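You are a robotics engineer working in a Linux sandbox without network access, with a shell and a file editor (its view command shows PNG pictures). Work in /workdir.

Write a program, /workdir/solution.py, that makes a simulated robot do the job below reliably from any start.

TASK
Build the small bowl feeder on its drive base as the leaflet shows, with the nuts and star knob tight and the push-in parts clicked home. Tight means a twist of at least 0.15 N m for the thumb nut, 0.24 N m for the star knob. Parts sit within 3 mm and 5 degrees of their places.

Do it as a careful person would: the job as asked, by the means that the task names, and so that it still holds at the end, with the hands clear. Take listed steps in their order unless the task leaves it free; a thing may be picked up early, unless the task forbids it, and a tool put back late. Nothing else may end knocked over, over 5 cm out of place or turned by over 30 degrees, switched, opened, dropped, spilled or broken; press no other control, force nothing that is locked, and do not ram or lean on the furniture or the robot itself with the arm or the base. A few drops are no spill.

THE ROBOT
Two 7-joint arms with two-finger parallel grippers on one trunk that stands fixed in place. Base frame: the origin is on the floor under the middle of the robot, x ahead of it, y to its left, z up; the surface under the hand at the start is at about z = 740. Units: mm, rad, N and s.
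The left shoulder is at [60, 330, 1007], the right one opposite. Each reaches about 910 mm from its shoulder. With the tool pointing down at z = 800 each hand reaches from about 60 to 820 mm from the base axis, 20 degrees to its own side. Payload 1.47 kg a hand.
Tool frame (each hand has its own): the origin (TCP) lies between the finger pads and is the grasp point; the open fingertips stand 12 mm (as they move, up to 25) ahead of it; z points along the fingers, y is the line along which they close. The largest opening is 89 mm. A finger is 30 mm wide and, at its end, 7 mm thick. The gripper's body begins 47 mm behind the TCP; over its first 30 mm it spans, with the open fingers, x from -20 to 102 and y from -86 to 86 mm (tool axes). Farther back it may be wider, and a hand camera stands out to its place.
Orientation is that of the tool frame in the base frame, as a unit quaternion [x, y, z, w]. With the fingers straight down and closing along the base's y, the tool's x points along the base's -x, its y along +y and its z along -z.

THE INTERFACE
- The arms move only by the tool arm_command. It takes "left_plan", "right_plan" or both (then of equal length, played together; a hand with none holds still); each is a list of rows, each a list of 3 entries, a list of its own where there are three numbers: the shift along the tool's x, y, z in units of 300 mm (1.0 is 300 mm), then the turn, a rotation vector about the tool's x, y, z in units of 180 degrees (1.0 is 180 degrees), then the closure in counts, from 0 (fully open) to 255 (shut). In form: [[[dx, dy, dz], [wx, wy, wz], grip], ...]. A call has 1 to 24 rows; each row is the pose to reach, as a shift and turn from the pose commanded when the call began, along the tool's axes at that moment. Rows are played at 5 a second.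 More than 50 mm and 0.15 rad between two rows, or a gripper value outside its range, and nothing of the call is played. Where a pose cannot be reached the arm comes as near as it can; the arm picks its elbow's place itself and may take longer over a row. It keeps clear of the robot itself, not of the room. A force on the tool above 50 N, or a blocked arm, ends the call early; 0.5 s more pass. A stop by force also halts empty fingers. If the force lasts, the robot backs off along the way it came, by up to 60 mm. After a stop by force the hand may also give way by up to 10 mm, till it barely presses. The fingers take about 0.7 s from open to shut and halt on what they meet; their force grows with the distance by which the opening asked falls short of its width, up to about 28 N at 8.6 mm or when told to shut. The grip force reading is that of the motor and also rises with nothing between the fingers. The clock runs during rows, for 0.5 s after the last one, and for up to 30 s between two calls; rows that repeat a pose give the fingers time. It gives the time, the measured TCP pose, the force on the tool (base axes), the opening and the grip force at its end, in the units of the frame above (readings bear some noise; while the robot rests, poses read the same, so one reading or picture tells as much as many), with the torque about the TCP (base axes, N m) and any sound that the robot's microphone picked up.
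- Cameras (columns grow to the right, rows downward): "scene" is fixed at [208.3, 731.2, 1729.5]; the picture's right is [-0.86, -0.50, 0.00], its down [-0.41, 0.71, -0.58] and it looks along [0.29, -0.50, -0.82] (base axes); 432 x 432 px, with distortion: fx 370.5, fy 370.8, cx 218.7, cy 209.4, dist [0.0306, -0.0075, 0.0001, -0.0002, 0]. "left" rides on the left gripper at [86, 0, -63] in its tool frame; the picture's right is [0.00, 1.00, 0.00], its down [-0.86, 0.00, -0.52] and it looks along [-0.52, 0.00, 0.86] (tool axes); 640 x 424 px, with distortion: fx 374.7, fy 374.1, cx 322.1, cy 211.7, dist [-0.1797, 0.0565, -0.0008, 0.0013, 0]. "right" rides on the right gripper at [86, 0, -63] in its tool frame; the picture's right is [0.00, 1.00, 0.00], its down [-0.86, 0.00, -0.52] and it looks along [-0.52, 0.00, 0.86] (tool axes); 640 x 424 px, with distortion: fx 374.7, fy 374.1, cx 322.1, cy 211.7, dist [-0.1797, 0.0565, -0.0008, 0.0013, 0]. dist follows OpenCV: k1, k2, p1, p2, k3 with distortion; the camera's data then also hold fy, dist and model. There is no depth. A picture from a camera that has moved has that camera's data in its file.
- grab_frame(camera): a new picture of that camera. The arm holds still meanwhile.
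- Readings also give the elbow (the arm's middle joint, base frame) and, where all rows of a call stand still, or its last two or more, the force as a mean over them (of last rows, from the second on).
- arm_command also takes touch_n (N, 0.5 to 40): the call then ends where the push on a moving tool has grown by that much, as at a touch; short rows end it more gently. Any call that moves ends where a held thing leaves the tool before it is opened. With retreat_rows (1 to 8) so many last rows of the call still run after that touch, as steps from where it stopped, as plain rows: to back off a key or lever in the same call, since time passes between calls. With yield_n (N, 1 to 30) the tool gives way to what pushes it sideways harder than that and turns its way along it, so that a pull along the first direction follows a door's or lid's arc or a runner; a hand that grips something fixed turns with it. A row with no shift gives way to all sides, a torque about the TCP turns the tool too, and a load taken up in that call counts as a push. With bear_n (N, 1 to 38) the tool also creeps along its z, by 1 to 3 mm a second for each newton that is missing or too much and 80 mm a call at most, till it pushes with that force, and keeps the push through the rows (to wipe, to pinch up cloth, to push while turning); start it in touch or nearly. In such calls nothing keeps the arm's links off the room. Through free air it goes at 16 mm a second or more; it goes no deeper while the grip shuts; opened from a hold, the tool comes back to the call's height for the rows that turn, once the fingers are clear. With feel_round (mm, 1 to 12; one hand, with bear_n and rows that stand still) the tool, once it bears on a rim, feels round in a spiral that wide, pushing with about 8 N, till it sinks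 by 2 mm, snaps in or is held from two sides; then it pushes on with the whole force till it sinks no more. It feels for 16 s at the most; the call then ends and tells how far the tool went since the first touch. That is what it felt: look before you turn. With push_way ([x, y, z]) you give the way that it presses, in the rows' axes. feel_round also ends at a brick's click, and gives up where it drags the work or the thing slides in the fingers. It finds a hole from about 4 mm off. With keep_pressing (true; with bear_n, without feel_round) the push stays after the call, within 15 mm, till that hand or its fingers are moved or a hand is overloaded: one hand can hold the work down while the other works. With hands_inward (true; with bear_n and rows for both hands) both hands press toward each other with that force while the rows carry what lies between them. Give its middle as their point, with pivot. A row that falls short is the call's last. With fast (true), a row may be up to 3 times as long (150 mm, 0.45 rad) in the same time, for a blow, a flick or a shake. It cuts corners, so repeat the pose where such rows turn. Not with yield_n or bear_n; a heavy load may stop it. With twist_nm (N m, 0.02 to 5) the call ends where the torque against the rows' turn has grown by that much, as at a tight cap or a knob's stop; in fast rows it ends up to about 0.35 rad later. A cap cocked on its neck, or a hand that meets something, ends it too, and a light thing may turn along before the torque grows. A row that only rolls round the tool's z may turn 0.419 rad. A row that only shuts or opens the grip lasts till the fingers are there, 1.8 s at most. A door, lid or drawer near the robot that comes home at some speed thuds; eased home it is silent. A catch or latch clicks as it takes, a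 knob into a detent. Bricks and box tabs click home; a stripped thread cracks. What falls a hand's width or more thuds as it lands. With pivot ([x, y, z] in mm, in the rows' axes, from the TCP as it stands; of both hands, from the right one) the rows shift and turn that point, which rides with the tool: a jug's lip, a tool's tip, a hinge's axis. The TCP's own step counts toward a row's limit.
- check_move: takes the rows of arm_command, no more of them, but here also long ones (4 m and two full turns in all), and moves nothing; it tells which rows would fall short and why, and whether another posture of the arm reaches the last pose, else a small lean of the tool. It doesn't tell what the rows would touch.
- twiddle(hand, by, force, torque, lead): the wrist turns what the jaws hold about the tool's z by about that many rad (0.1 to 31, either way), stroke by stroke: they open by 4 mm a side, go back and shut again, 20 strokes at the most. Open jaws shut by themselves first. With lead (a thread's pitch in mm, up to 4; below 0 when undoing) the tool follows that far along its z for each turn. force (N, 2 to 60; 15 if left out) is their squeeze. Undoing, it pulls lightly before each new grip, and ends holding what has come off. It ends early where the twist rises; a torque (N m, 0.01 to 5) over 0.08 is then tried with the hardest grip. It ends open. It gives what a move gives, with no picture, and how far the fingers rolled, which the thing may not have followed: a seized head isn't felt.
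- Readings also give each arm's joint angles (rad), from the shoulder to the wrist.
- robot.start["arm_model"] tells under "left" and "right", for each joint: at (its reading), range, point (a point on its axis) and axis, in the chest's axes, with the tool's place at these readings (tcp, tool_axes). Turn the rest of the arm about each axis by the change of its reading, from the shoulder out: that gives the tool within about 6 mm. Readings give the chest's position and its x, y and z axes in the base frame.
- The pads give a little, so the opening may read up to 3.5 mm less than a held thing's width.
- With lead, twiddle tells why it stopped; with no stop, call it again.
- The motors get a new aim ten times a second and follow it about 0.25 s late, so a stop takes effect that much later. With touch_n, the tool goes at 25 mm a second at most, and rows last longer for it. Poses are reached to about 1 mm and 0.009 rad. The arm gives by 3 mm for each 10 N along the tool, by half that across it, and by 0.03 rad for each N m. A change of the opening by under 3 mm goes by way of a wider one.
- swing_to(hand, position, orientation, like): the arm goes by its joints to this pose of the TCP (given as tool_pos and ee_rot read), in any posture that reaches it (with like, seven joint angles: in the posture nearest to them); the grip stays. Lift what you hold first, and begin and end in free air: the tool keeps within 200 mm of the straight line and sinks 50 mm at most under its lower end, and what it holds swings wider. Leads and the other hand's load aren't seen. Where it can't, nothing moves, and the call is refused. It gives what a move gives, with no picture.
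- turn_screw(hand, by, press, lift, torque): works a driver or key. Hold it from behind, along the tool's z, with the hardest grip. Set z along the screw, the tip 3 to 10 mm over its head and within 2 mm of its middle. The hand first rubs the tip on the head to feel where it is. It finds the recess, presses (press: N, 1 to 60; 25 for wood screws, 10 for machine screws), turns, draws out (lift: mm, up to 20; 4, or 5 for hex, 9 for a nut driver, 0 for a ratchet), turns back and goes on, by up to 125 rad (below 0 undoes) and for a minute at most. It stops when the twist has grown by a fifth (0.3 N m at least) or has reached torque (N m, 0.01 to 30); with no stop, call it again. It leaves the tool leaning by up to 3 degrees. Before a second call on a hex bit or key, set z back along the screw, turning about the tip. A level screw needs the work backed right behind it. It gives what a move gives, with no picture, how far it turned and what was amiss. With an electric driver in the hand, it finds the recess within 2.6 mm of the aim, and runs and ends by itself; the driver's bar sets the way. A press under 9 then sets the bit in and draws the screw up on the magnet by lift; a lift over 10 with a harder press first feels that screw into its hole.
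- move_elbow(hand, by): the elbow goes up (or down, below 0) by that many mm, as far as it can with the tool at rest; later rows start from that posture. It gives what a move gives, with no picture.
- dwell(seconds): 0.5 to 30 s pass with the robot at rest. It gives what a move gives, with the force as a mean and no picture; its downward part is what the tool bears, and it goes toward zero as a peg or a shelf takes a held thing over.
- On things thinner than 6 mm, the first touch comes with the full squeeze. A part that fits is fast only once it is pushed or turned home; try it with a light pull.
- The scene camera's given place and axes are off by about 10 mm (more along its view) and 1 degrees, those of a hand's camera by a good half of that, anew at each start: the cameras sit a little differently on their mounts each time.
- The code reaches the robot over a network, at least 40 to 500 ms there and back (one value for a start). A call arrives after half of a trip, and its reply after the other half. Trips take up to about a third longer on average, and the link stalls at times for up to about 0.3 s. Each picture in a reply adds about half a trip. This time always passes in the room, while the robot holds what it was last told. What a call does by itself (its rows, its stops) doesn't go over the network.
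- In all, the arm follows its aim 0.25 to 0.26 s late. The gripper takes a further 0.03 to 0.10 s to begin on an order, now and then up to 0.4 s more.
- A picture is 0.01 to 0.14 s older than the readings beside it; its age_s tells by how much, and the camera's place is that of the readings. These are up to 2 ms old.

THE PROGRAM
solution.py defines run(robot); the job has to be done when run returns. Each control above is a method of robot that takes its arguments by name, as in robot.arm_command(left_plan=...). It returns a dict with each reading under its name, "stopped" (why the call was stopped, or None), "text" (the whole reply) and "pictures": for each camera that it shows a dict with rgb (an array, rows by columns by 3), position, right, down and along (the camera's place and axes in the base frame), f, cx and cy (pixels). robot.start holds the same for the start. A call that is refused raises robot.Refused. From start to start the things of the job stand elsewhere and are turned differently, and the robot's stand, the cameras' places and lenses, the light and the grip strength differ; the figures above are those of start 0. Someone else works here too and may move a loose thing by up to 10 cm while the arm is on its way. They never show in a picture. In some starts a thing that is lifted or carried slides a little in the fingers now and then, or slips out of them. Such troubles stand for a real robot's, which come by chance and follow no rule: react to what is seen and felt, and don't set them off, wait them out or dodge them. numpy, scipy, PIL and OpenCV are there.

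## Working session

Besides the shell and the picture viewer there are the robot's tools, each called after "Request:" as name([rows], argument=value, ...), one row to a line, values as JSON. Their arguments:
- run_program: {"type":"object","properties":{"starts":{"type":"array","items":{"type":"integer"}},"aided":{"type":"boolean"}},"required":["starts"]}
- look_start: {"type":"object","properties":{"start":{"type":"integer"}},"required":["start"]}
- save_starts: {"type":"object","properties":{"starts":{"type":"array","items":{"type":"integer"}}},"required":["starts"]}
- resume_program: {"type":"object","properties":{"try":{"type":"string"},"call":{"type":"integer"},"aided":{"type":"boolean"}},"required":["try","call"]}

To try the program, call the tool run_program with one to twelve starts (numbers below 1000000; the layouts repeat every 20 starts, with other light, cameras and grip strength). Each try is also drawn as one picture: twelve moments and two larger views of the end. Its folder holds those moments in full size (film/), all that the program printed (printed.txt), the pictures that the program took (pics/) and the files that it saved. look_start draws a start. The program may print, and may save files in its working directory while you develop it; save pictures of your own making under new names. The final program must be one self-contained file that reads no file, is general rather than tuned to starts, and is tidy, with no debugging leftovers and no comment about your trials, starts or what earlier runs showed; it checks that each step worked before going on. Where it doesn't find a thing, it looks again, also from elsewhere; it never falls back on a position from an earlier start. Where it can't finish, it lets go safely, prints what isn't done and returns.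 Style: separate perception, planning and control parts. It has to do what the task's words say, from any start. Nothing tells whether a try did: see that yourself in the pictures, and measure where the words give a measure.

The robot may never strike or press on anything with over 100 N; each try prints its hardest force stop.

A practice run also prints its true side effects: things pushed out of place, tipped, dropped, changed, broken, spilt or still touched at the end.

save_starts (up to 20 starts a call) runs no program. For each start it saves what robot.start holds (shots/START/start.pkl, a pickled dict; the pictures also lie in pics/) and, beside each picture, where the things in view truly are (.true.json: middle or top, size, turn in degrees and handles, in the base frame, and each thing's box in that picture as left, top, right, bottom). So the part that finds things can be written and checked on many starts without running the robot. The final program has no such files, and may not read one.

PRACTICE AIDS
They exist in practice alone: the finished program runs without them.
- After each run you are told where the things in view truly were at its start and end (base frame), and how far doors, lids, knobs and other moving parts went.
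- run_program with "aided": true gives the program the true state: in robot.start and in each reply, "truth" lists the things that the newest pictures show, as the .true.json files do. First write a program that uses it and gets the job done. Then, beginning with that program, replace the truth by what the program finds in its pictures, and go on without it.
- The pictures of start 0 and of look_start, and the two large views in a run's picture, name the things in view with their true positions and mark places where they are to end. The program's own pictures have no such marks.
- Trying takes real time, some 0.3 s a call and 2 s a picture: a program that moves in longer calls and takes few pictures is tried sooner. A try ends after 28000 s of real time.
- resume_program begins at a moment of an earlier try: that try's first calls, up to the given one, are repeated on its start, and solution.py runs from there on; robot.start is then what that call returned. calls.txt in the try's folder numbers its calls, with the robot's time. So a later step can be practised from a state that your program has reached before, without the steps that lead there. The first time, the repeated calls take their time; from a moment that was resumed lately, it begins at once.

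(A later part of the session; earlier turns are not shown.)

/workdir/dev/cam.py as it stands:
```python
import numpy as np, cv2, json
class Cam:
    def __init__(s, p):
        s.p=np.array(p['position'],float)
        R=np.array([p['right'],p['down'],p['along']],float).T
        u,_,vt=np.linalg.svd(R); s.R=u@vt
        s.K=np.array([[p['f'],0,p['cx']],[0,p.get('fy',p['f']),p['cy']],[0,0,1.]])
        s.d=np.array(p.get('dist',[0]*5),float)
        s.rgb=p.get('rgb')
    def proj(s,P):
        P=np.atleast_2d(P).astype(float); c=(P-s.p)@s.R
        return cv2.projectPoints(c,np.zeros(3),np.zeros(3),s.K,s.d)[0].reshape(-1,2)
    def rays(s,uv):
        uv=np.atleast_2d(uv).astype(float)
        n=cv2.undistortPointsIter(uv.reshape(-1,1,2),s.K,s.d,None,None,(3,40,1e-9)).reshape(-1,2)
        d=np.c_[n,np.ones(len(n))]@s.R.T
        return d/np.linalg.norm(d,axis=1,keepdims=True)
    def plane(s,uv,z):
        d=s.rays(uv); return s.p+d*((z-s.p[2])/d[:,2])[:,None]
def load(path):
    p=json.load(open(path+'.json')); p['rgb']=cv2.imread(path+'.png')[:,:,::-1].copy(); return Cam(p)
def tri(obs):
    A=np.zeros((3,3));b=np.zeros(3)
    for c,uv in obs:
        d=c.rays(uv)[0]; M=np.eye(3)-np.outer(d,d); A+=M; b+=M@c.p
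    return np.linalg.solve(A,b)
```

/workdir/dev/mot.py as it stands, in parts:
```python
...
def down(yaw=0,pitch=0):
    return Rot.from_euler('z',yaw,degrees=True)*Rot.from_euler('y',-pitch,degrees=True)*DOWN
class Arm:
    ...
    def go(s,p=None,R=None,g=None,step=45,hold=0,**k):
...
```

View /workdir/v/lc.png

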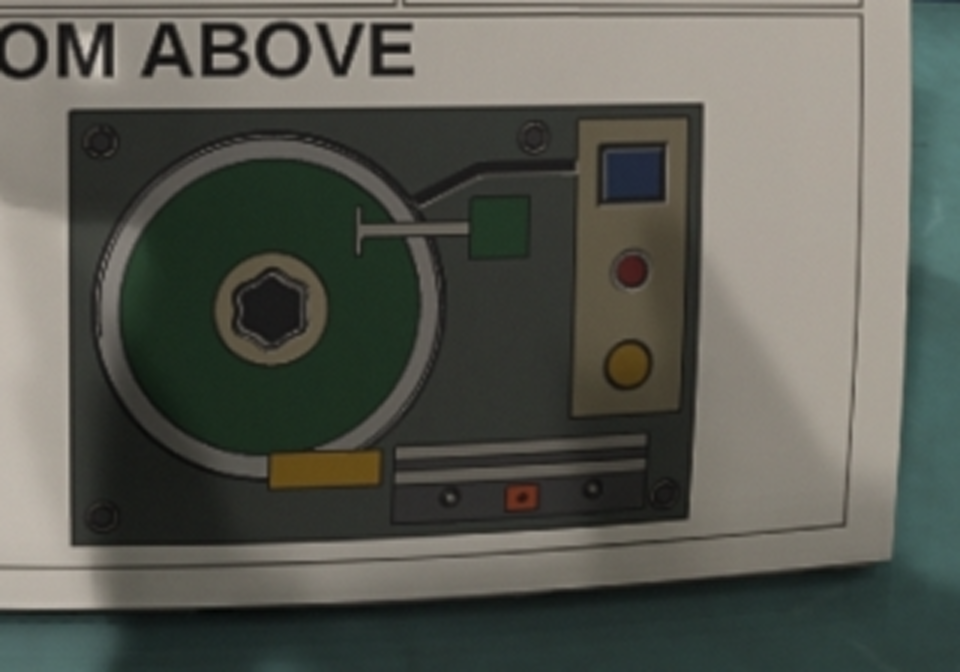

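```bash
cd /workdir; cat > dev/e2.py <<'EOF'
import json
def run(robot):
    st={'last':robot.start}
    L=Arm(robot,'left',st); Rr=Arm(robot,'right',st)
    log=[]
    yaws={'left':0,'right':0}
    def turn(A,p,yaw,pitch=0):
        y0=yaws[A.h]; n=int(np.ceil(abs(yaw-y0)/120))
        p0=A.p
        for i in range(1,n): A.go(p0+(np.array(p)-p0)*i/n,down(y0+(yaw-y0)*i/n))
        r=A.go(p,down(yaw,pitch),hold=1); yaws[A.h]=yaw
        if r['stopped'] or np.linalg.norm(A.p-p)>4: print('short',A.h,p,yaw,A.p,r['stopped'])
    def snap(A,tag,other=None):
        r=robot.grab_frame(camera=A.h)
        l=st['last']
        log.append(dict(tag=tag,hand=A.h,truth=r.get('truth'),**{k:v for k,v in l.items() if k not in('pictures','text','truth')}))
    def look(A,T,d,yaw,pitch,tag):
        R=down(yaw,pitch)
        c=np.array(T)-d*R.apply([-.518,0,.855])
        turn(A,c-R.apply([86,0,-63]),yaw,pitch); snap(A,tag)
    Rr.go([300,-420,1100])
    B=(523,100,770)
    for yaw,pitch,d in ((0,0,330),(0,-31,300),(0,15,300),(60,0,300),(90,-31,280),(120,0,300),(180,-10,330),(240,0,300),(270,15,330),(300,0,300)):
        look(L,B,d,yaw,pitch,'base')
    for T in ((540,165,780),(540,-5,780),(460,40,770)):
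        for yaw,pitch,d in ((300,-10,205),(250,-10,205),(20,-10,205),(0,-28,195)):
            look(L,T,d,yaw,pitch,'baseclose')
    for name,T,ys in (('spring',(340,341,800),(15,105,195,285)),('plate',(313,169,780),(285,165,45)),('bowl',(526,537,770),(30,150,210,300))):
        for yaw in ys: look(L,T,190 if name!='bowl' else 220,yaw,10 if name!='bowl' else 0,name)
        look(L,T,190,ys[-1],-28,name)
    turn(L,[400,300,1050],180); 
    # pictures of the left gripper from the right hand
    turn(L,[400,60,1050],90)
    def gl(tag):
        snap(Rr,tag)
    Rr.go([400,-330,1130],down(0)); Rr.go([400,-230,1150],down(45,25)); r=Rr.go([400,-170,1160],down(80,52),hold=1); print(Rr.p,r['stopped'])
    gl('grip_front_open')
    L.go(g=128,hold=4); gl('grip_front_half')
    L.go(g=255,hold=4); gl('grip_front_shut')
    turn(L,[400,60,1050],0); gl('grip_side_shut')
    L.go(g=0,hold=4); gl('grip_side_open')
    ws=[]
    for g in (0,30,60,90,120,150,180,210,240,255):
        L.go(g=g,hold=3); ws.append((g,L.w))
        if g in (90,180,255): snap(L,'fingers')
    print(ws)
    json.dump(log,open('log.json','w'))
EOF
cat dev/mot.py dev/e2.py > solution.py
```

```text
(no output)
```

Request:
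run_program(starts=[0], aided=true)

```text
start 0: the program ran to its end; ended at 167 s after 107 calls; force stops 0; side effects: none; picture: runs/004_start0/film.png
truly, at the start (base frame, mm): magnet coil middle [709.0, 15.0, 768.0], turned -93.0 degrees; leaf spring pack middle [354.0, -2.0, 788.0], turned 6.0 degrees; leaf spring pack middle [633.0, 300.0, 788.0], turned 56.0 degrees; leaf spring pack middle [340.0, 341.0, 788.0], turned -75.0 degrees; armature plate middle [313.0, 169.0, 773.0], turned 36.0 degrees; feeder bowl middle [526.0, 537.0, 767.0], turned 133.0 degrees; centre cone middle [488.0, -96.0, 746.0], turned 180.0 degrees; feed rail middle [573.0, -373.0, 748.0], turned -173.0 degrees; square post middle [615.0, -270.0, 834.0], turned -90.0 degrees; level switch middle [351.0, -368.0, 762.0], turned 97.0 degrees; thumb nut middle [664.0, 102.0, 747.0], turned -98.0 degrees; thumb nut middle [453.0, -406.0, 747.0], turned -87.0 degrees; thumb nut middle [549.0, -109.0, 747.0], turned 70.0 degrees; star knob middle [773.0, -124.0, 755.0], turned 33.0 degrees; rail pillar middle [615.0, -150.0, 833.0], turned -90.0 degrees; rail pillar middle [615.0, -210.0, 833.0], turned -90.0 degrees
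truly, at the end (base frame, mm): magnet coil middle [709.0, 15.0, 768.0], turned -93.0 degrees; leaf spring pack middle [354.0, -2.0, 788.0], turned 6.0 degrees; leaf spring pack middle [633.0, 300.0, 788.0], turned 56.0 degrees; leaf spring pack middle [340.0, 341.0, 788.0], turned -75.0 degrees; armature plate middle [313.0, 169.0, 773.0], turned 36.0 degrees; feeder bowl middle [526.0, 537.0, 767.0], turned 133.0 degrees; centre cone middle [488.0, -96.0, 746.0], turned 180.0 degrees; feed rail middle [573.0, -373.0, 748.0], turned -173.0 degrees; square post middle [615.0, -270.0, 834.0], turned -90.0 degrees; thumb nut middle [664.0, 102.0, 747.0], turned -98.0 degrees; thumb nut middle [549.0, -109.0, 747.0], turned 70.0 degrees; star knob middle [773.0, -124.0, 755.0], turned 33.0 degrees; rail pillar middle [615.0, -150.0, 833.0], turned -90.0 degrees; rail pillar middle [615.0, -210.0, 833.0], turned -90.0 degrees; rail sensor middle [682.0, -254.0, 755.0], turned -72.0 degrees; plug-in relay middle [311.0, -55.0, 758.0], turned 9.0 degrees
[ 399.4 -169.  1162.1] None
[(0, 88.6), (30, 78.7), (60, 68.1), (90, 58.2), (120, 47.0), (150, 36.7), (180, 26.3), (210, 15.9), (240, 5.8), (255, 0.1)]
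```

```bash
cd /workdir; ls runs/004_start0; cat > dev/data.py <<'EOF'
import glob, json, os, sys
sys.path.insert(0,'/workdir/dev')
from cam import *
from scipy.spatial.transform import Rotation as Rot
np.set_printoptions(precision=2,suppress=True,linewidth=200)
def loadrun(d):
    log=json.load(open(d+'/log.json'))
    fs=[f[:-4] for f in sorted(glob.glob(d+'/pics/*.png')) if not os.path.basename(f).startswith('000')]
    assert len(fs)==len(log),(len(fs),len(log))
    out=[]
    for f,l in zip(fs,log):
        c=load(f); c.log=l; c.tag=l['tag']; c.hand=l['hand']; c.f=f; out.append(c)
    return out
def sheet(ims,cols,path,scale=1):
    ims=[cv2.resize(i,None,fx=scale,fy=scale,interpolation=cv2.INTER_CUBIC if scale>1 else cv2.INTER_AREA) for i in ims]
    h=max(i.shape[0] for i in ims); w=max(i.shape[1] for i in ims)
    ims=[cv2.copyMakeBorder(i,0,h-i.shape[0],0,w-i.shape[1],cv2.BORDER_CONSTANT) for i in ims]
    while len(ims)%cols: ims.append(np.zeros_like(ims[0]))
    cv2.imwrite(path,np.vstack([np.hstack(ims[r:r+cols]) for r in range(0,len(ims),cols)])[:,:,::-1])
EOF
python3 -c "
import sys; sys.path.insert(0,'dev')
from data import *
C=loadrun('runs/004_start0')
print([ (i,c.tag) for i,c in enumerate(C)])
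sheet([c.rgb for c in C if c.tag.startswith('grip')]+[C[-2].rgb],3,'v/a.png',0.9)
for c in C[:10]:
    p=np.array(c.log['left_tool_pos']);R=Rot.from_quat(c.log['left_ee_rot'])
    print(R.inv().apply(c.p-p),(R.inv()*Rot.from_matrix(c.R)).as_rotvec(degrees=True), c.log['left_joint angles'])
"
```

```text
calls.txt
film
film.png
log.json
pics
printed.txt
solution.py
[(0, 'base'), (1, 'base'), (2, 'base'), (3, 'base'), (4, 'base'), (5, 'base'), (6, 'base'), (7, 'base'), (8, 'base'), (9, 'base'), (10, 'baseclose'), (11, 'baseclose'), (12, 'baseclose'), (13, 'baseclose'), (14, 'baseclose'), (15, 'baseclose'), (16, 'baseclose'), (17, 'baseclose'), (18, 'baseclose'), (19, 'baseclose'), (20, 'baseclose'), (21, 'baseclose'), (22, 'spring'), (23, 'spring'), (24, 'spring'), (25, 'spring'), (26, 'spring'), (27, 'plate'), (28, 'plate'), (29, 'plate'), (30, 'plate'), (31, 'bowl'), (32, 'bowl'), (33, 'bowl'), (34, 'bowl'), (35, 'bowl'), (36, 'grip_front_open'), (37, 'grip_front_half'), (38, 'grip_front_shut'), (39, 'grip_side_shut'), (40, 'grip_side_open'), (41, 'fingers'), (42, 'fingers'), (43, 'fingers')]
[ 86.93  -0.03 -63.53] [-24.61 -24.37  87.63] [0.845, -0.108, -0.288, 2.096, -0.033, 1.15, -2.567]
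[ 87.12  -0.21 -63.14] [-24.49 -24.28  87.49] [0.452, 0.897, -0.279, 0.707, 0.374, 2.073, -2.84]
[ 86.77  -0.31 -63.53] [-24.47 -24.32  87.68] [0.909, -0.291, -0.246, 2.478, -0.339, 0.768, -2.25]
[ 86.56   0.32 -63.07] [-24.62 -24.53  87.52] [0.833, 0.166, -0.257, 1.85, 0.042, 1.136, -1.531]
[ 86.36   1.02 -63.07] [-24.45 -24.64  87.61] [0.574, 0.063, -0.389, 2.107, 0.684, 0.988, -1.777]
[ 85.52   0.03 -63.19] [-24.4  -24.67  87.52] [0.871, 0.382, -0.417, 1.583, 0.159, 1.211, -0.62]
[ 85.49   0.   -63.44] [-24.16 -24.45  87.53] [0.979, 0.188, -0.571, 1.794, 0.033, 1.028, 0.41]
[ 85.64  -0.64 -63.4 ] [-24.29 -24.35  87.61] [0.988, 0.251, -0.728, 1.81, 0.183, 1.15, 1.244]
[ 86.    -0.63 -63.36] [-24.29 -24.27  87.66] [0.902, -0.005, -0.82, 2.091, 0.302, 1.049, 1.503]
[ 86.63  -0.59 -63.4 ] [-24.45 -24.25  87.62] [0.997, -0.028, -0.611, 2.075, -0.019, 1.093, 2.491]
```

View /workdir/v/a.png

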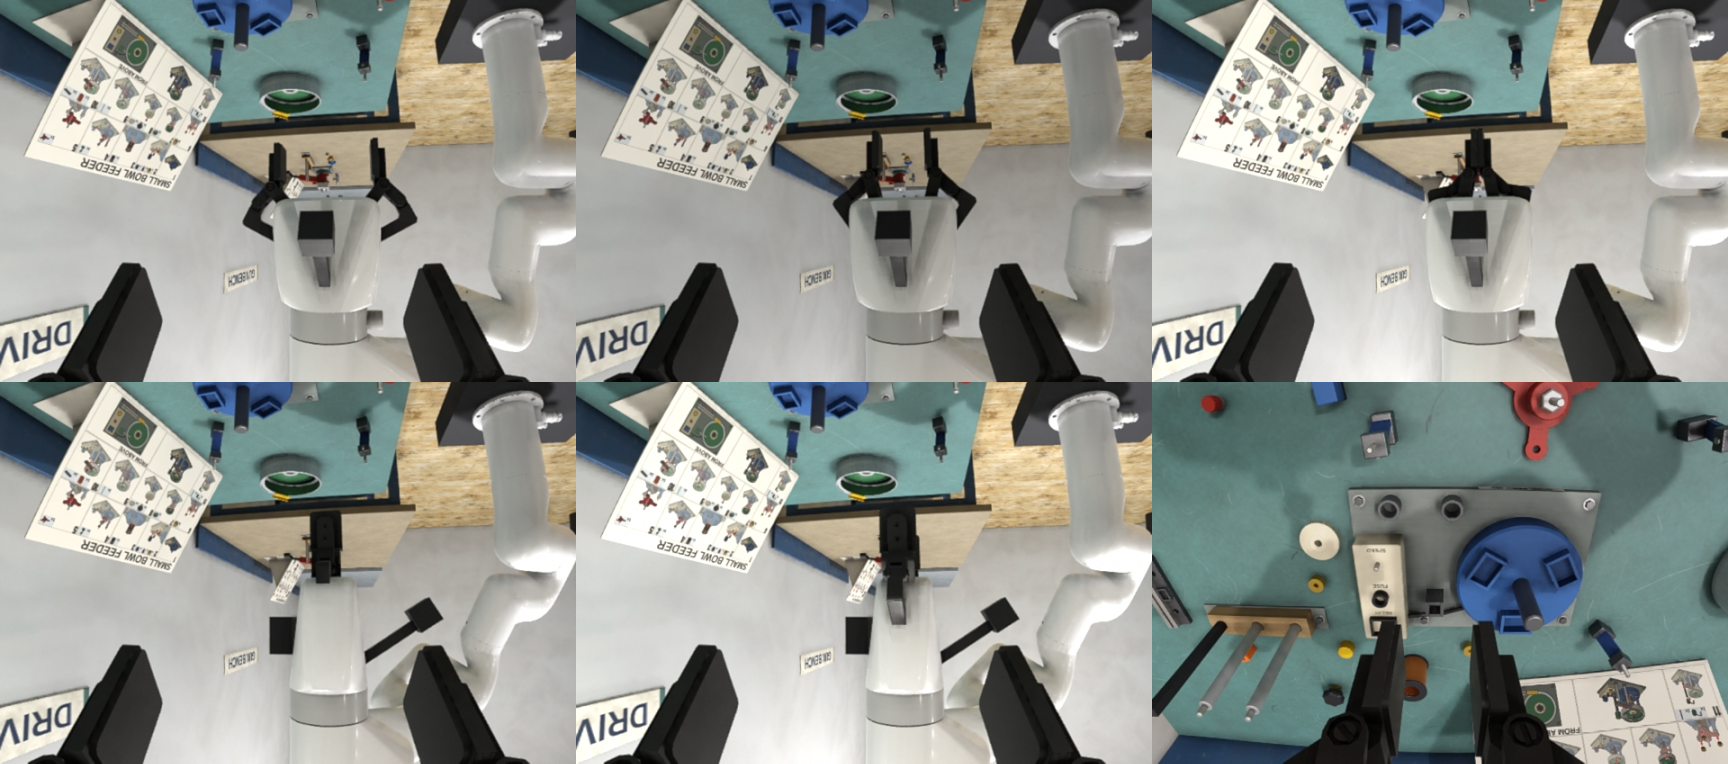

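```bash
cd /workdir; cat > dev/ba.py <<'EOF'
import sys; sys.path.insert(0,'/workdir/dev')
from data import *
from scipy.optimize import least_squares
import itertools, pickle
def ortho(c,z,box,res=0.6):
    xs=np.arange(box[0],box[1],res); ys=np.arange(box[2],box[3],res)
    X,Y=np.meshgrid(xs,ys); P=np.c_[X.ravel(),Y.ravel(),np.full(X.size,z)]
    q=(P-c.p)@c.R; ok=(q[:,2]>10)&(np.hypot(q[:,0],q[:,1])<1.5*q[:,2])
    n=q[:,:2]/np.maximum(q[:,2:],1); r2=(n**2).sum(1); k1,k2,p1,p2,_=c.d; f=1+k1*r2+k2*r2*r2
    u=(n[:,0]*f+2*p1*n[:,0]*n[:,1]+p2*(r2+2*n[:,0]**2))*c.K[0,0]+c.K[0,2]; v=(n[:,1]*f+p1*(r2+2*n[:,1]**2)+2*p2*n[:,0]*n[:,1])*c.K[1,1]+c.K[1,2]
    u[~ok]=-9
    return cv2.remap(c.rgb,u.reshape(X.shape).astype('f4'),v.reshape(X.shape).astype('f4'),cv2.INTER_CUBIC)
def matches(C):
    sift=cv2.SIFT_create(1500,contrastThreshold=0.015); F=[]
    for c in C:
        k,d=sift.detectAndCompute(cv2.cvtColor(c.rgb,cv2.COLOR_RGB2GRAY),None)
        uv=np.array([a.pt for a in k])-0.25; F.append((c.rays(uv)@c.R,d))
    M=[]; bf=cv2.BFMatcher()
    for i,j in itertools.combinations(range(len(C)),2):
        if np.linalg.norm(C[i].p-C[j].p)<30: continue
        m=[a for a,b in bf.knnMatch(F[i][1],F[j][1],k=2) if a.distance<0.7*b.distance]
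        for a in m: M.append((i,j,*F[i][0][a.queryIdx],*F[j][0][a.trainIdx]))
    return np.array(M)
def resid(P,Rm,M,full=False):
    i=M[:,0].astype(int); j=M[:,1].astype(int)
    a=np.einsum('nij,nj->ni',Rm[i],M[:,2:5]); b=np.einsum('nij,nj->ni',Rm[j],M[:,5:8]); t=P[j]-P[i]
    n=np.cross(a,b); nn=np.linalg.norm(n,axis=1); n/=nn[:,None]
    gap=(t*n).sum(1); s=(np.cross(t,b)*n).sum(1)/nn; u=(np.cross(t,a)*n).sum(1)/nn
    r=gap/np.hypot(s,u)*375
    if full: return r,P[i]+a*s[:,None],s,u,nn
    return r
def solve(C,M,P0,R0,x0=np.zeros(6)):
    def poses(x): return P0+R0@x[:3],R0@Rot.from_rotvec(x[3:6]/100).as_matrix()
    r,X,s,u,nn=resid(*poses(x0),M,True); M=M[(abs(r)<15)&(s>80)&(u>80)&(X[:,2]>715)&(X[:,2]<1010)&(nn>.1)]
    x=x0
    for sc in (3,1,.4): x=least_squares(lambda x:resid(*poses(x),M),x,loss='cauchy',f_scale=sc).x
    r,X,s,u,nn=resid(*poses(x),M,True)
    h,e=np.histogram(X[:,2],np.arange(730,760,.5))
    print('x',x,'n',len(M),'med',np.median(abs(r)),'table',e[np.argmax(np.convolve(h,[1,2,3,2,1],'same'))]+.25)
    return x,poses(x),M
if __name__=='__main__':
    C=[c for c in loadrun('runs/004_start0')[:36]]
    M=matches(C); print(len(M))
    P0=np.array([c.p for c in C]); R0=np.array([c.R for c in C])
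    x,(P,Rm),M1=solve(C,M,P0,R0)
    Rt=Rot.from_quat([c.log['left_ee_rot'] for c in C]); Pt=np.array([c.log['left_tool_pos'] for c in C])
    Rc=(Rt.inv()*Rot.from_matrix(R0)).mean(); print(Rc.as_matrix().round(4))
    solve(C,M,Pt+Rt.apply([86,0,-63.3]),(Rt*Rc).as_matrix())
    off=P0-Pt; A=np.concatenate([Rt.as_matrix(),np.tile(np.eye(3),(len(C),1,1))],2).reshape(-1,6)
    sol=np.linalg.lstsq(A,off.ravel(),rcond=None)[0]; print(sol,(A@sol-off.ravel()).reshape(-1,3).std(0))
    print(((Rot.from_matrix(R0)*(Rt*Rc).inv()).as_rotvec(degrees=True)).mean(0),((Rot.from_matrix(R0)*(Rt*Rc).inv()).as_rotvec(degrees=True)).std(0))
    pickle.dump((x,M1),open('dev/ba4.pkl','wb'))
EOF
time python3 dev/ba.py
```

```text
18761
x [  2.11  -1.49 -10.8    0.01  -0.13  -0.1 ] n 3631 med 0.3888701229152446 table 740.25
[[ 0.   -0.86 -0.52]
 [ 1.   -0.    0.  ]
 [-0.   -0.52  0.86]]
x [  2.08  -1.85 -10.06  -0.01  -0.25  -0.11] n 3634 med 0.4737890153664962 table 739.25
[ 86.14  -0.04 -62.82  -0.72  -0.     0.51] [0.17 0.21 0.19]
[ 0.13 -0.04 -0.  ] [0.04 0.05 0.04]
real	0m16.020s
user	0m27.061s
sys	0m0.845s
```

```bash
cd /workdir; cat >> dev/data.py <<'EOF'
def corrected(C,x):
    for c in C:
        c.p=c.p+c.R@np.array(x[:3]); c.R=c.R@Rot.from_rotvec(np.array(x[3:6])/100).as_matrix()
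    return C
def gridview(c,box,s=3):
    im=cv2.resize(c.rgb[box[1]:box[3],box[0]:box[2]],None,fx=s,fy=s,interpolation=cv2.INTER_CUBIC)
    return im
EOF
python3 -c "
import sys; sys.path.insert(0,'dev')
from data import *
C=loadrun('runs/004_start0')
g=lambda im:(255*(im/255.)**0.75).astype('u1')
sheet([g(C[i].rgb) for i in (10,12,15,17)],2,'v/a.png',1.4)
sheet([g(C[i].rgb[90:330,200:440]) for i in range(22,31)]+[g(C[i].rgb[40:380,150:490][::1,::1][50:290,50:290]) for i in (31,33,35)],4,'v/b.png',1.8)
"
```

```text
(no output)
```

View /workdir/v/a.png

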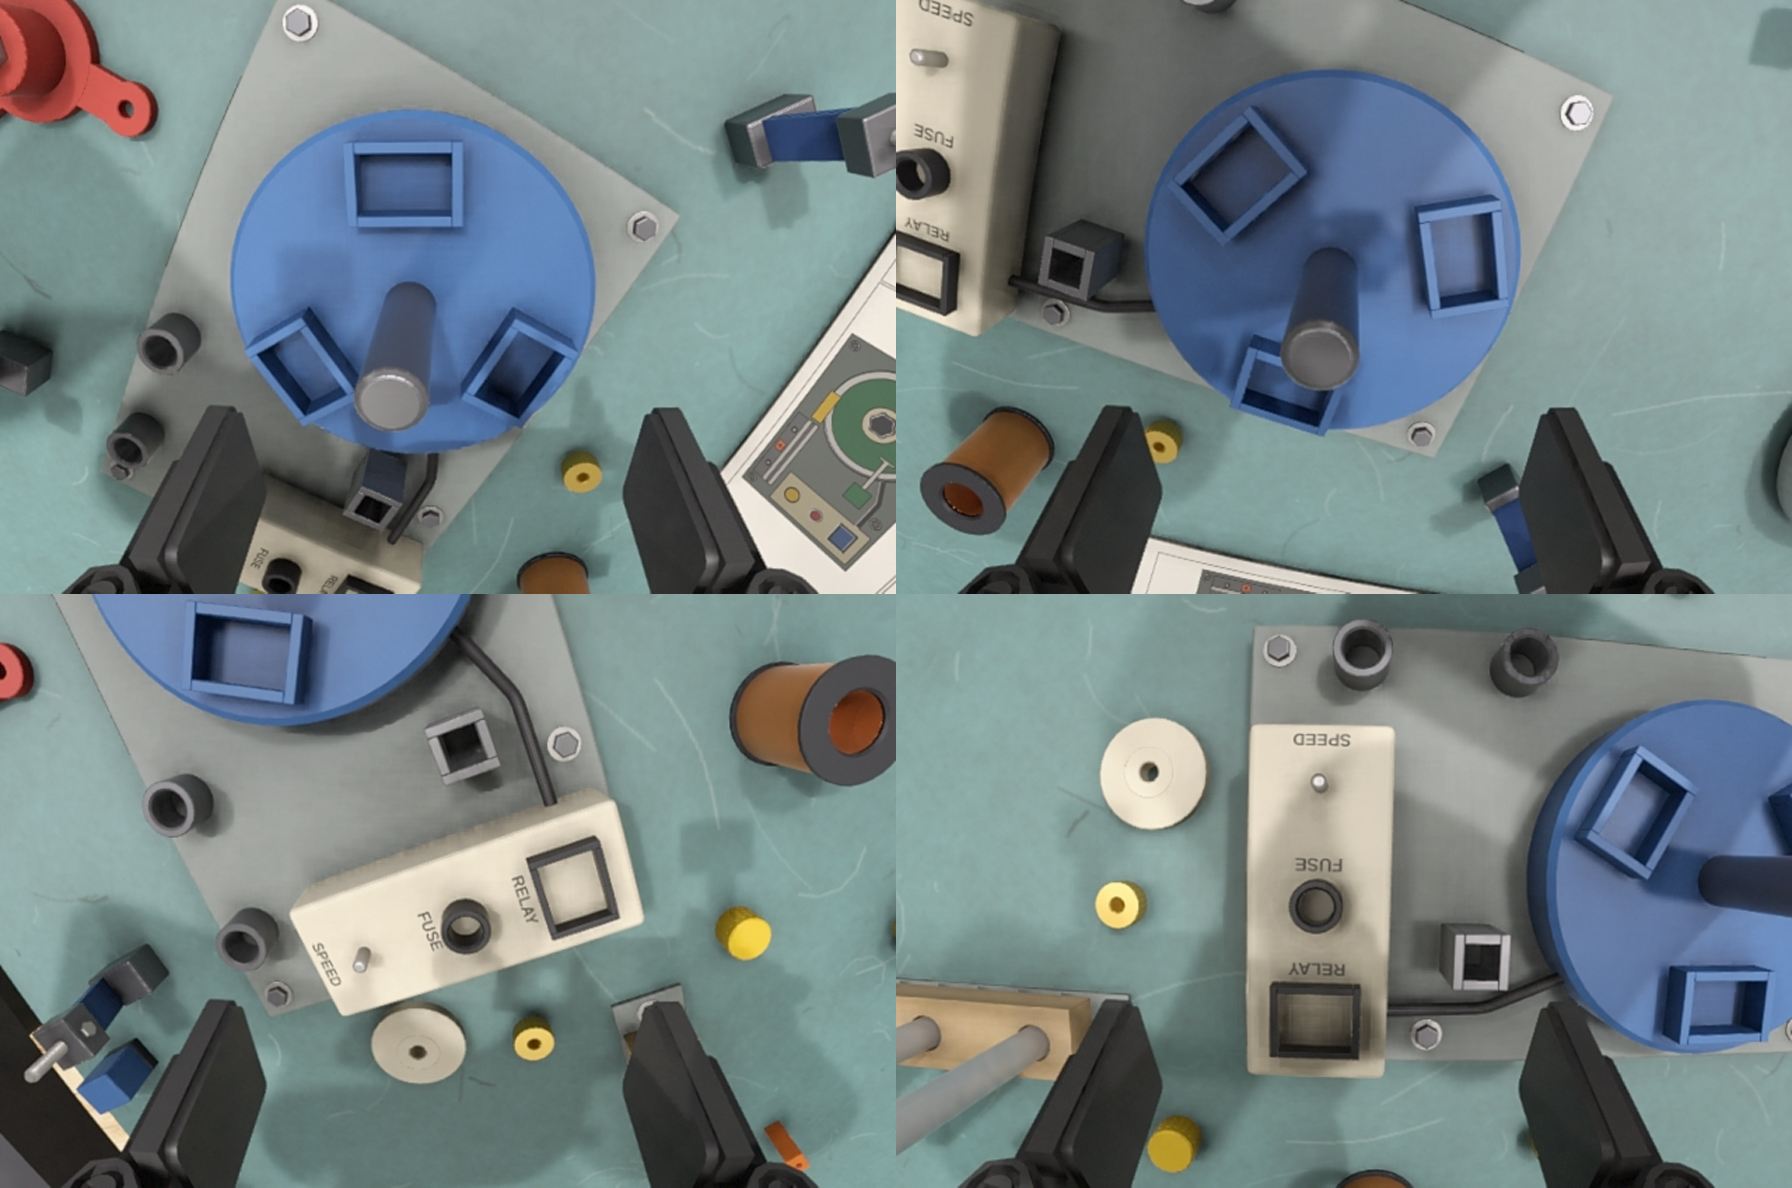

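View /workdir/v/b.png

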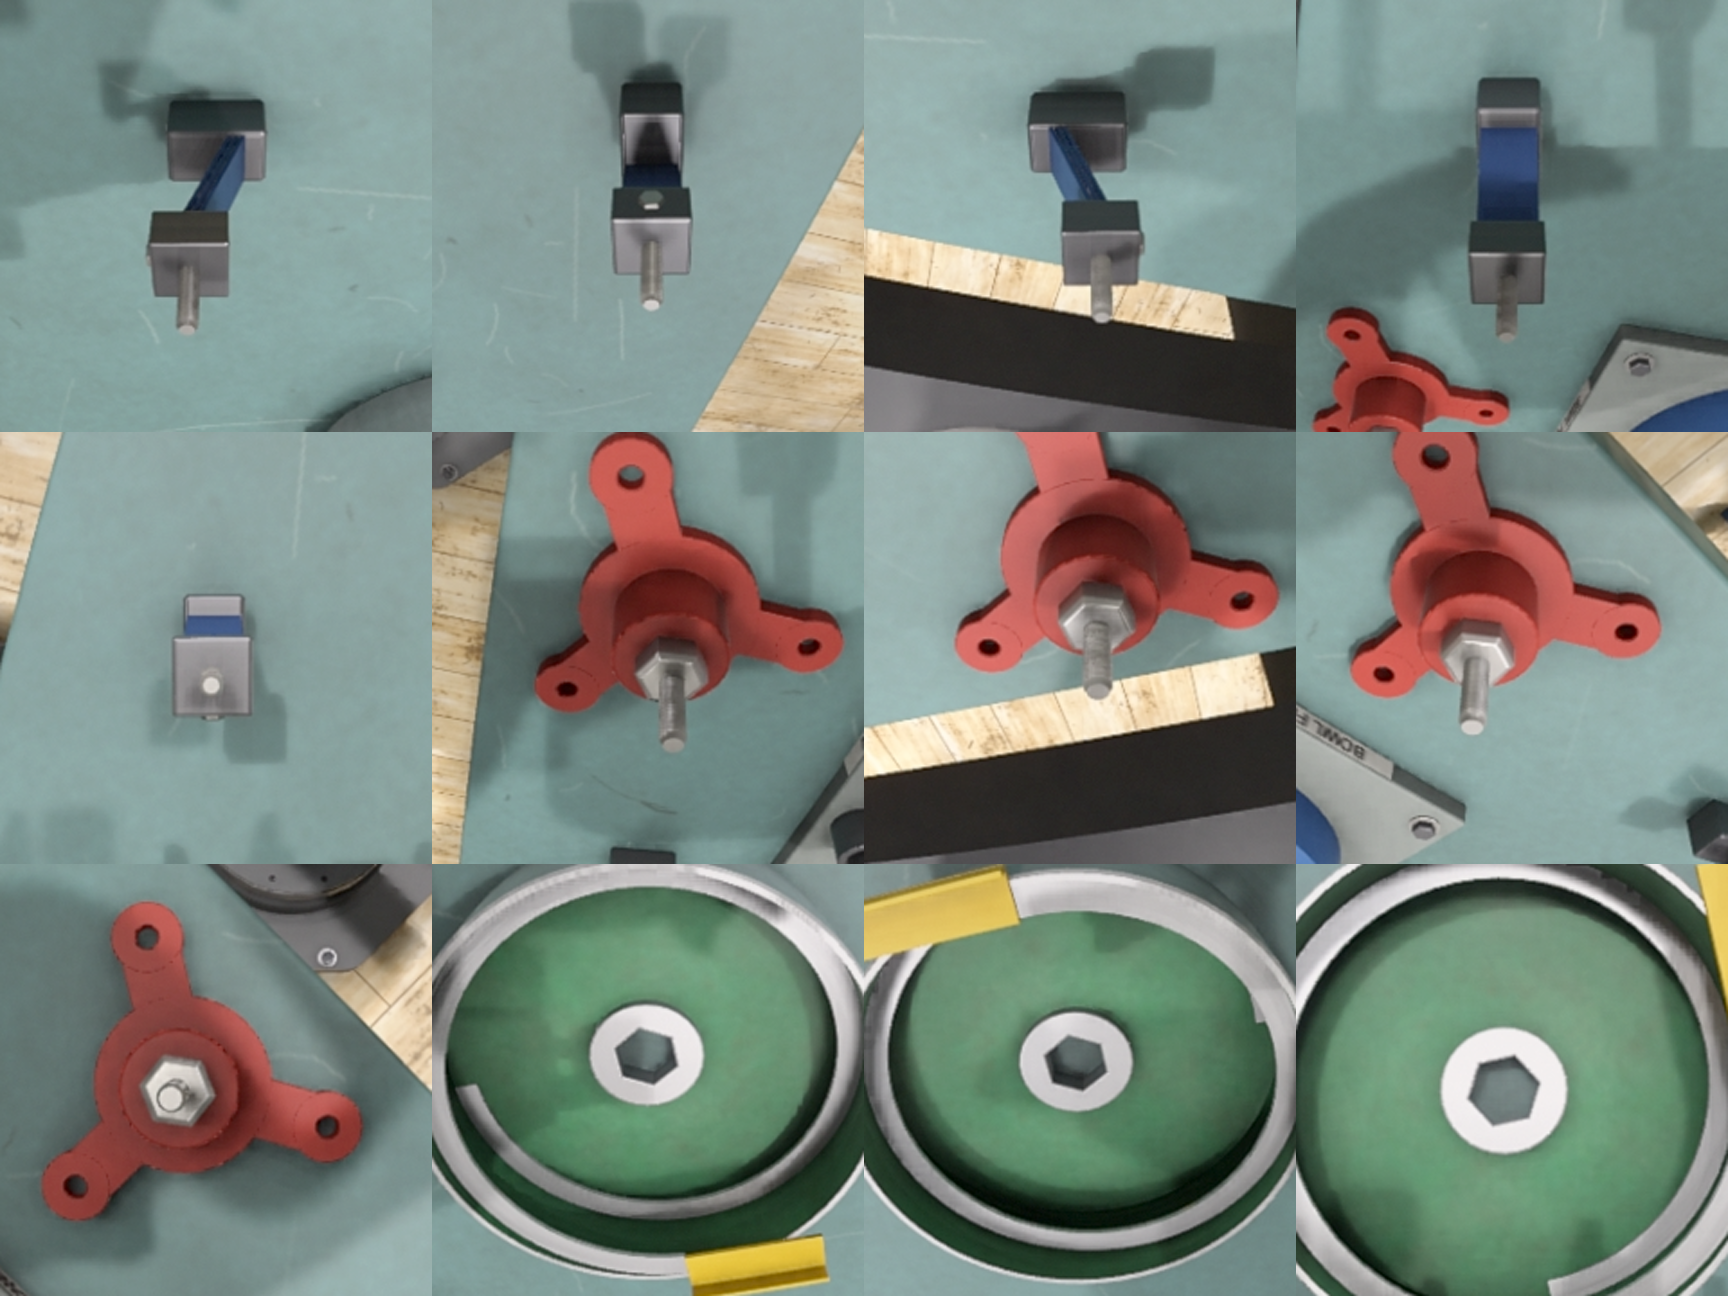

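```bash
cd /workdir; cat > dev/e3.py <<'EOF'
import json
def run(robot):
    st={'last':robot.start}
    L=Arm(robot,'left',st); Rr=Arm(robot,'right',st)
    log=[]; yaws={'left':0,'right':0}; things={}
    def turn(A,p,yaw,pitch=0):
        y0=yaws[A.h]; n=int(np.ceil(abs(yaw-y0)/120))
        p0=A.p
        for i in range(1,n): A.go(p0+(np.array(p)-p0)*i/n,down(y0+(yaw-y0)*i/n))
        r=A.go(p,down(yaw,pitch),hold=1); yaws[A.h]=yaw
        if r['stopped'] or np.linalg.norm(A.p-p)>4: print('short',A.h,p,yaw,A.p,r['stopped'])
    def snap(A,tag):
        r=robot.grab_frame(camera=A.h); l=st['last']
        for t in r['truth']: things[(t['name'],tuple(t['centre']))]=t
        log.append(dict(tag=tag,hand=A.h,truth=r.get('truth'),**{k:v for k,v in l.items() if k not in('pictures','text','truth')}))
    def pose(T,d,yaw,pitch):
        R=down(yaw,pitch); c=np.array(T)-d*R.apply([-.518,0,.855]); return c-R.apply([86,0,-63]),c
    def look(A,T,d,yaw,pitch,tag):
        turn(A,pose(T,d,yaw,pitch)[0],yaw,pitch); snap(A,tag)
    L.go([300,420,1100])
    for y in (-450,-300,-150,0): look(Rr,(450,y,750),330,0,-10,'survey')
    for k,t in things.items(): print(k,t['size'],t['yaw'],t['foot_top_z'])
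    B=(540,-50,770)
    for yaw,pitch,d in ((0,0,330),(-60,-31,300),(-120,10,350),(-180,-10,330),(-240,0,330),(-90,0,320)):
        look(Rr,B,d,yaw,pitch,'base')
    tall=[np.array(k[1][:2]) for k in things if k[0] in('rail pillar','square post')]
    done=set()
    for k,t in sorted(things.items(),key=lambda kt:-kt[0][1][1]):
        if k[0] in done or k[0] in('feeder bowl','armature plate','leaf spring pack','magnet coil','rail pillar','square post'): continue
        done.add(k[0]); T=np.array(k[1]); n=0
        for yaw,pitch in ((0,15),(-80,15),(-160,15),(-240,15),(-40,-28)):
            p,c=pose(T,175,yaw,pitch); p[2]=max(p[2],800)
            if min(np.linalg.norm(p[:2]-q) for q in tall)<125 or min(np.linalg.norm(c[:2]-q) for q in tall)<70 or np.hypot(p[0]-60,p[1]+330)>640 or p[1]>-150 and p[0]>400: continue
            turn(Rr,[Rr.p[0],Rr.p[1],990],yaws['right']); turn(Rr,[p[0],p[1],990],yaw); turn(Rr,p,yaw,pitch); snap(Rr,k[0]); n+=1
        print(k[0],n)
    turn(Rr,[Rr.p[0],Rr.p[1],1020],yaws['right'])
    c=np.mean(tall,0)
    for yaw,pitch in ((0,20),(-60,10),(-130,0),(-20,-25)): look(Rr,(c[0],c[1],870),260,yaw,pitch,'rack')
    json.dump(log,open('log.json','w'))
EOF
cat dev/mot.py dev/e3.py > solution.py
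```

```text
(no output)
```

Request:
run_program(starts=[9], aided=true)

```text
start 9: the program ran to its end; ended at 141 s after 91 calls; force stops 0; side effects: none; picture: runs/005_start9/film.png
truly, at the start (base frame, mm): magnet coil middle [524.0, 148.0, 768.0], turned -31.0 degrees; leaf spring pack middle [349.0, 149.0, 788.0], turned 173.0 degrees; leaf spring pack middle [324.0, 3.0, 788.0], turned 80.0 degrees; leaf spring pack middle [427.0, 88.0, 788.0], turned 170.0 degrees; armature plate middle [338.0, 328.0, 773.0], turned 60.0 degrees; feeder bowl middle [551.0, 369.0, 767.0], turned 173.0 degrees; centre cone middle [626.0, -271.0, 746.0], turned -122.0 degrees; feed rail middle [381.0, -489.0, 748.0], turned 162.0 degrees; square post middle [565.0, -470.0, 834.0], turned -90.0 degrees; level switch middle [414.0, -306.0, 762.0], turned -57.0 degrees; thumb nut middle [697.0, -377.0, 747.0], turned -2.0 degrees; thumb nut middle [327.0, -572.0, 747.0], turned 148.0 degrees; thumb nut middle [600.0, -392.0, 747.0], turned 77.0 degrees; star knob middle [283.0, -270.0, 755.0], turned 62.0 degrees; rail pillar middle [565.0, -350.0, 833.0], turned -90.0 degrees; rail pillar middle [565.0, -410.0, 833.0], turned -90.0 degrees
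truly, at the end (base frame, mm): magnet coil middle [524.0, 148.0, 768.0], turned -31.0 degrees; leaf spring pack middle [349.0, 149.0, 788.0], turned 173.0 degrees; leaf spring pack middle [427.0, 88.0, 788.0], turned 170.0 degrees; armature plate middle [338.0, 328.0, 773.0], turned 60.0 degrees; feeder bowl middle [551.0, 369.0, 767.0], turned 173.0 degrees; centre cone middle [626.0, -271.0, 746.0], turned -122.0 degrees; feed rail middle [381.0, -489.0, 748.0], turned 162.0 degrees; square post middle [565.0, -470.0, 834.0], turned -90.0 degrees; level switch middle [414.0, -306.0, 762.0], turned -57.0 degrees; thumb nut middle [697.0, -377.0, 747.0], turned -2.0 degrees; thumb nut middle [327.0, -572.0, 747.0], turned 148.0 degrees; thumb nut middle [600.0, -392.0, 747.0], turned 77.0 degrees; star knob middle [283.0, -270.0, 755.0], turned 62.0 degrees; rail pillar middle [565.0, -350.0, 833.0], turned -90.0 degrees; rail pillar middle [565.0, -410.0, 833.0], turned -90.0 degrees; rail sensor middle [460.0, -414.0, 755.0], turned 113.0 degrees
('magnet coil', (524.0, 148.0, 768.0)) [48.0, 46.0, 56.0] -31.0 [740.0, 796.0]
('leaf spring pack', (349.0, 149.0, 788.0)) [35.0, 22.0, 97.0] 173.0 [740.0, 837.0]
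('leaf spring pack', (324.0, 3.0, 788.0)) [35.0, 22.0, 97.0] 80.0 [740.0, 837.0]
('leaf spring pack', (427.0, 88.0, 788.0)) [35.0, 22.0, 97.0] 170.0 [740.0, 837.0]
('armature plate', (338.0, 328.0, 773.0)) [115.0, 108.0, 67.0] 60.0 [740.0, 807.0]
('feeder bowl', (551.0, 369.0, 767.0)) [160.0, 163.0, 54.0] 173.0 [740.0, 794.0]
('centre cone', (626.0, -271.0, 746.0)) [52.0, 49.0, 12.0] -122.0 [740.0, 752.0]
('feed rail', (381.0, -489.0, 748.0)) [124.0, 38.0, 16.0] 162.0 [740.0, 756.0]
('square post', (565.0, -470.0, 834.0)) [14.0, 14.0, 180.0] -90.0 [744.0, 924.0]
('level switch', (414.0, -306.0, 762.0)) [81.0, 28.0, 44.0] -57.0 [740.0, 784.0]
('thumb nut', (697.0, -377.0, 747.0)) [22.0, 21.0, 15.0] -2.0 [740.0, 755.0]
('thumb nut', (327.0, -572.0, 747.0)) [22.0, 21.0, 15.0] 148.0 [740.0, 755.0]
('thumb nut', (600.0, -392.0, 747.0)) [22.0, 21.0, 15.0] 77.0 [740.0, 755.0]
('star knob', (283.0, -270.0, 755.0)) [36.0, 36.0, 29.0] 62.0 [740.0, 769.0]
('rail pillar', (565.0, -350.0, 833.0)) [16.0, 16.0, 178.0] -90.0 [744.0, 922.0]
('rail pillar', (565.0, -410.0, 833.0)) [16.0, 16.0, 178.0] -90.0 [744.0, 922.0]
short right [560.09 -84.79 971.61] -60 [474.4 -57.5 986.2] None
short right [607.44  66.81 986.11] -120 [474.4 -57.5 986.1] None
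short right [ 585.59  -50.   1000.57] -180 [474.4 -57.5 986.1] None
short right [ 256.09 -270.    837.47] 0 [ 256.5 -269.7  847.5] None
star knob 5
centre cone 0
level switch 4
thumb nut 1
feed rail 4
```

```bash
cd /workdir; python3 -c "
import sys; sys.path.insert(0,'dev')
from data import *
C=loadrun('runs/005_start9')
for i,c in enumerate(C[:12]): print(i,c.tag,c.log['right_tool_pos'],c.log['right_joint angles'],c.log['right_elbow'])
print([(i,c.tag) for i,c in enumerate(C)][10:])
g=lambda im:(255*(im/255.)**0.8).astype('u1')
sheet([g(c.rgb[112:312,220:420]) for c in C if c.tag in('star knob','level switch','thumb nut')][:10]+[cv2.resize(g(c.rgb[52:372,160:480]),(200,200),interpolation=cv2.INTER_AREA) for c in C if c.tag in('feed rail',)]+[cv2.resize(g(c.rgb[0:424,108:532]),(200,200),interpolation=cv2.INTER_AREA) for c in C if c.tag in('rack',)][:1],5,'v/b.png',1.7)
"; grep -n "arm_command" runs/005_start9/calls.txt | head -3
```

```text
0 survey [403.7, -450.6, 981.3] [-1.145, -0.319, 0.754, 2.208, 0.152, 1.335, 2.658] [71.9, -265.4, 1299.5]
1 survey [404.1, -299.7, 978.5] [-0.979, -0.489, 0.911, 2.251, 0.353, 1.403, 2.883] [33.8, -215.8, 1281.7]
2 survey [404.7, -148.3, 980.3] [-1.14, -0.801, 1.225, 2.08, 0.714, 1.613, 2.979] [20.8, -130.5, 1223.7]
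3 survey [405.3, -0.4, 981.8] [-1.388, -1.342, 1.154, 1.723, 1.25, 2.105, 3.06] [56.8, -45.0, 1094.0]
4 base [455.3, -52.4, 989.4] [-1.426, -1.391, 1.103, 1.826, 1.257, 1.963, 2.927] [65.9, -42.2, 1082.1]
5 base [474.4, -57.5, 986.2] [-1.681, -1.56, 0.965, 1.719, 1.494, 2.271, 3.058] [138.1, -44.1, 1040.8]
6 base [474.4, -57.5, 986.1] [-1.681, -1.56, 0.967, 1.719, 1.494, 2.271, 3.058] [138.1, -44.1, 1040.8]
7 base [474.4, -57.5, 986.1] [-1.681, -1.56, 0.967, 1.719, 1.494, 2.271, 3.058] [138.1, -44.1, 1040.8]
8 base [582.2, -123.8, 988.1] [-1.934, -1.468, 1.065, 1.494, 1.496, 2.08, 0.714] [204.7, -75.3, 1064.8]
9 base [538.9, 30.0, 981.8] [-1.77, -1.44, 1.103, 1.311, 1.557, 2.056, -1.548] [163.0, -58.9, 1068.2]
10 star knob [256.5, -269.7, 847.5] [1.274, -2.019, -1.091, 3.163, -1.33, 1.929, -1.948] [20.9, -605.5, 900.1]
11 star knob [278.4, -243.5, 838.5] [1.405, -0.798, -0.876, 2.878, -0.873, 1.21, -0.513] [72.3, -519.2, 1236.7]
[(10, 'star knob'), (11, 'star knob'), (12, 'star knob'), (13, 'star knob'), (14, 'star knob'), (15, 'level switch'), (16, 'level switch'), (17, 'level switch'), (18, 'level switch'), (19, 'thumb nut'), (20, 'feed rail'), (21, 'feed rail'), (22, 'feed rail'), (23, 'feed rail'), (24, 'rack'), (25, 'rack'), (26, 'rack'), (27, 'rack')]
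1:1 3.2 s arm_command
2:2 4.6 s arm_command
4:4 6.4 s arm_command
```

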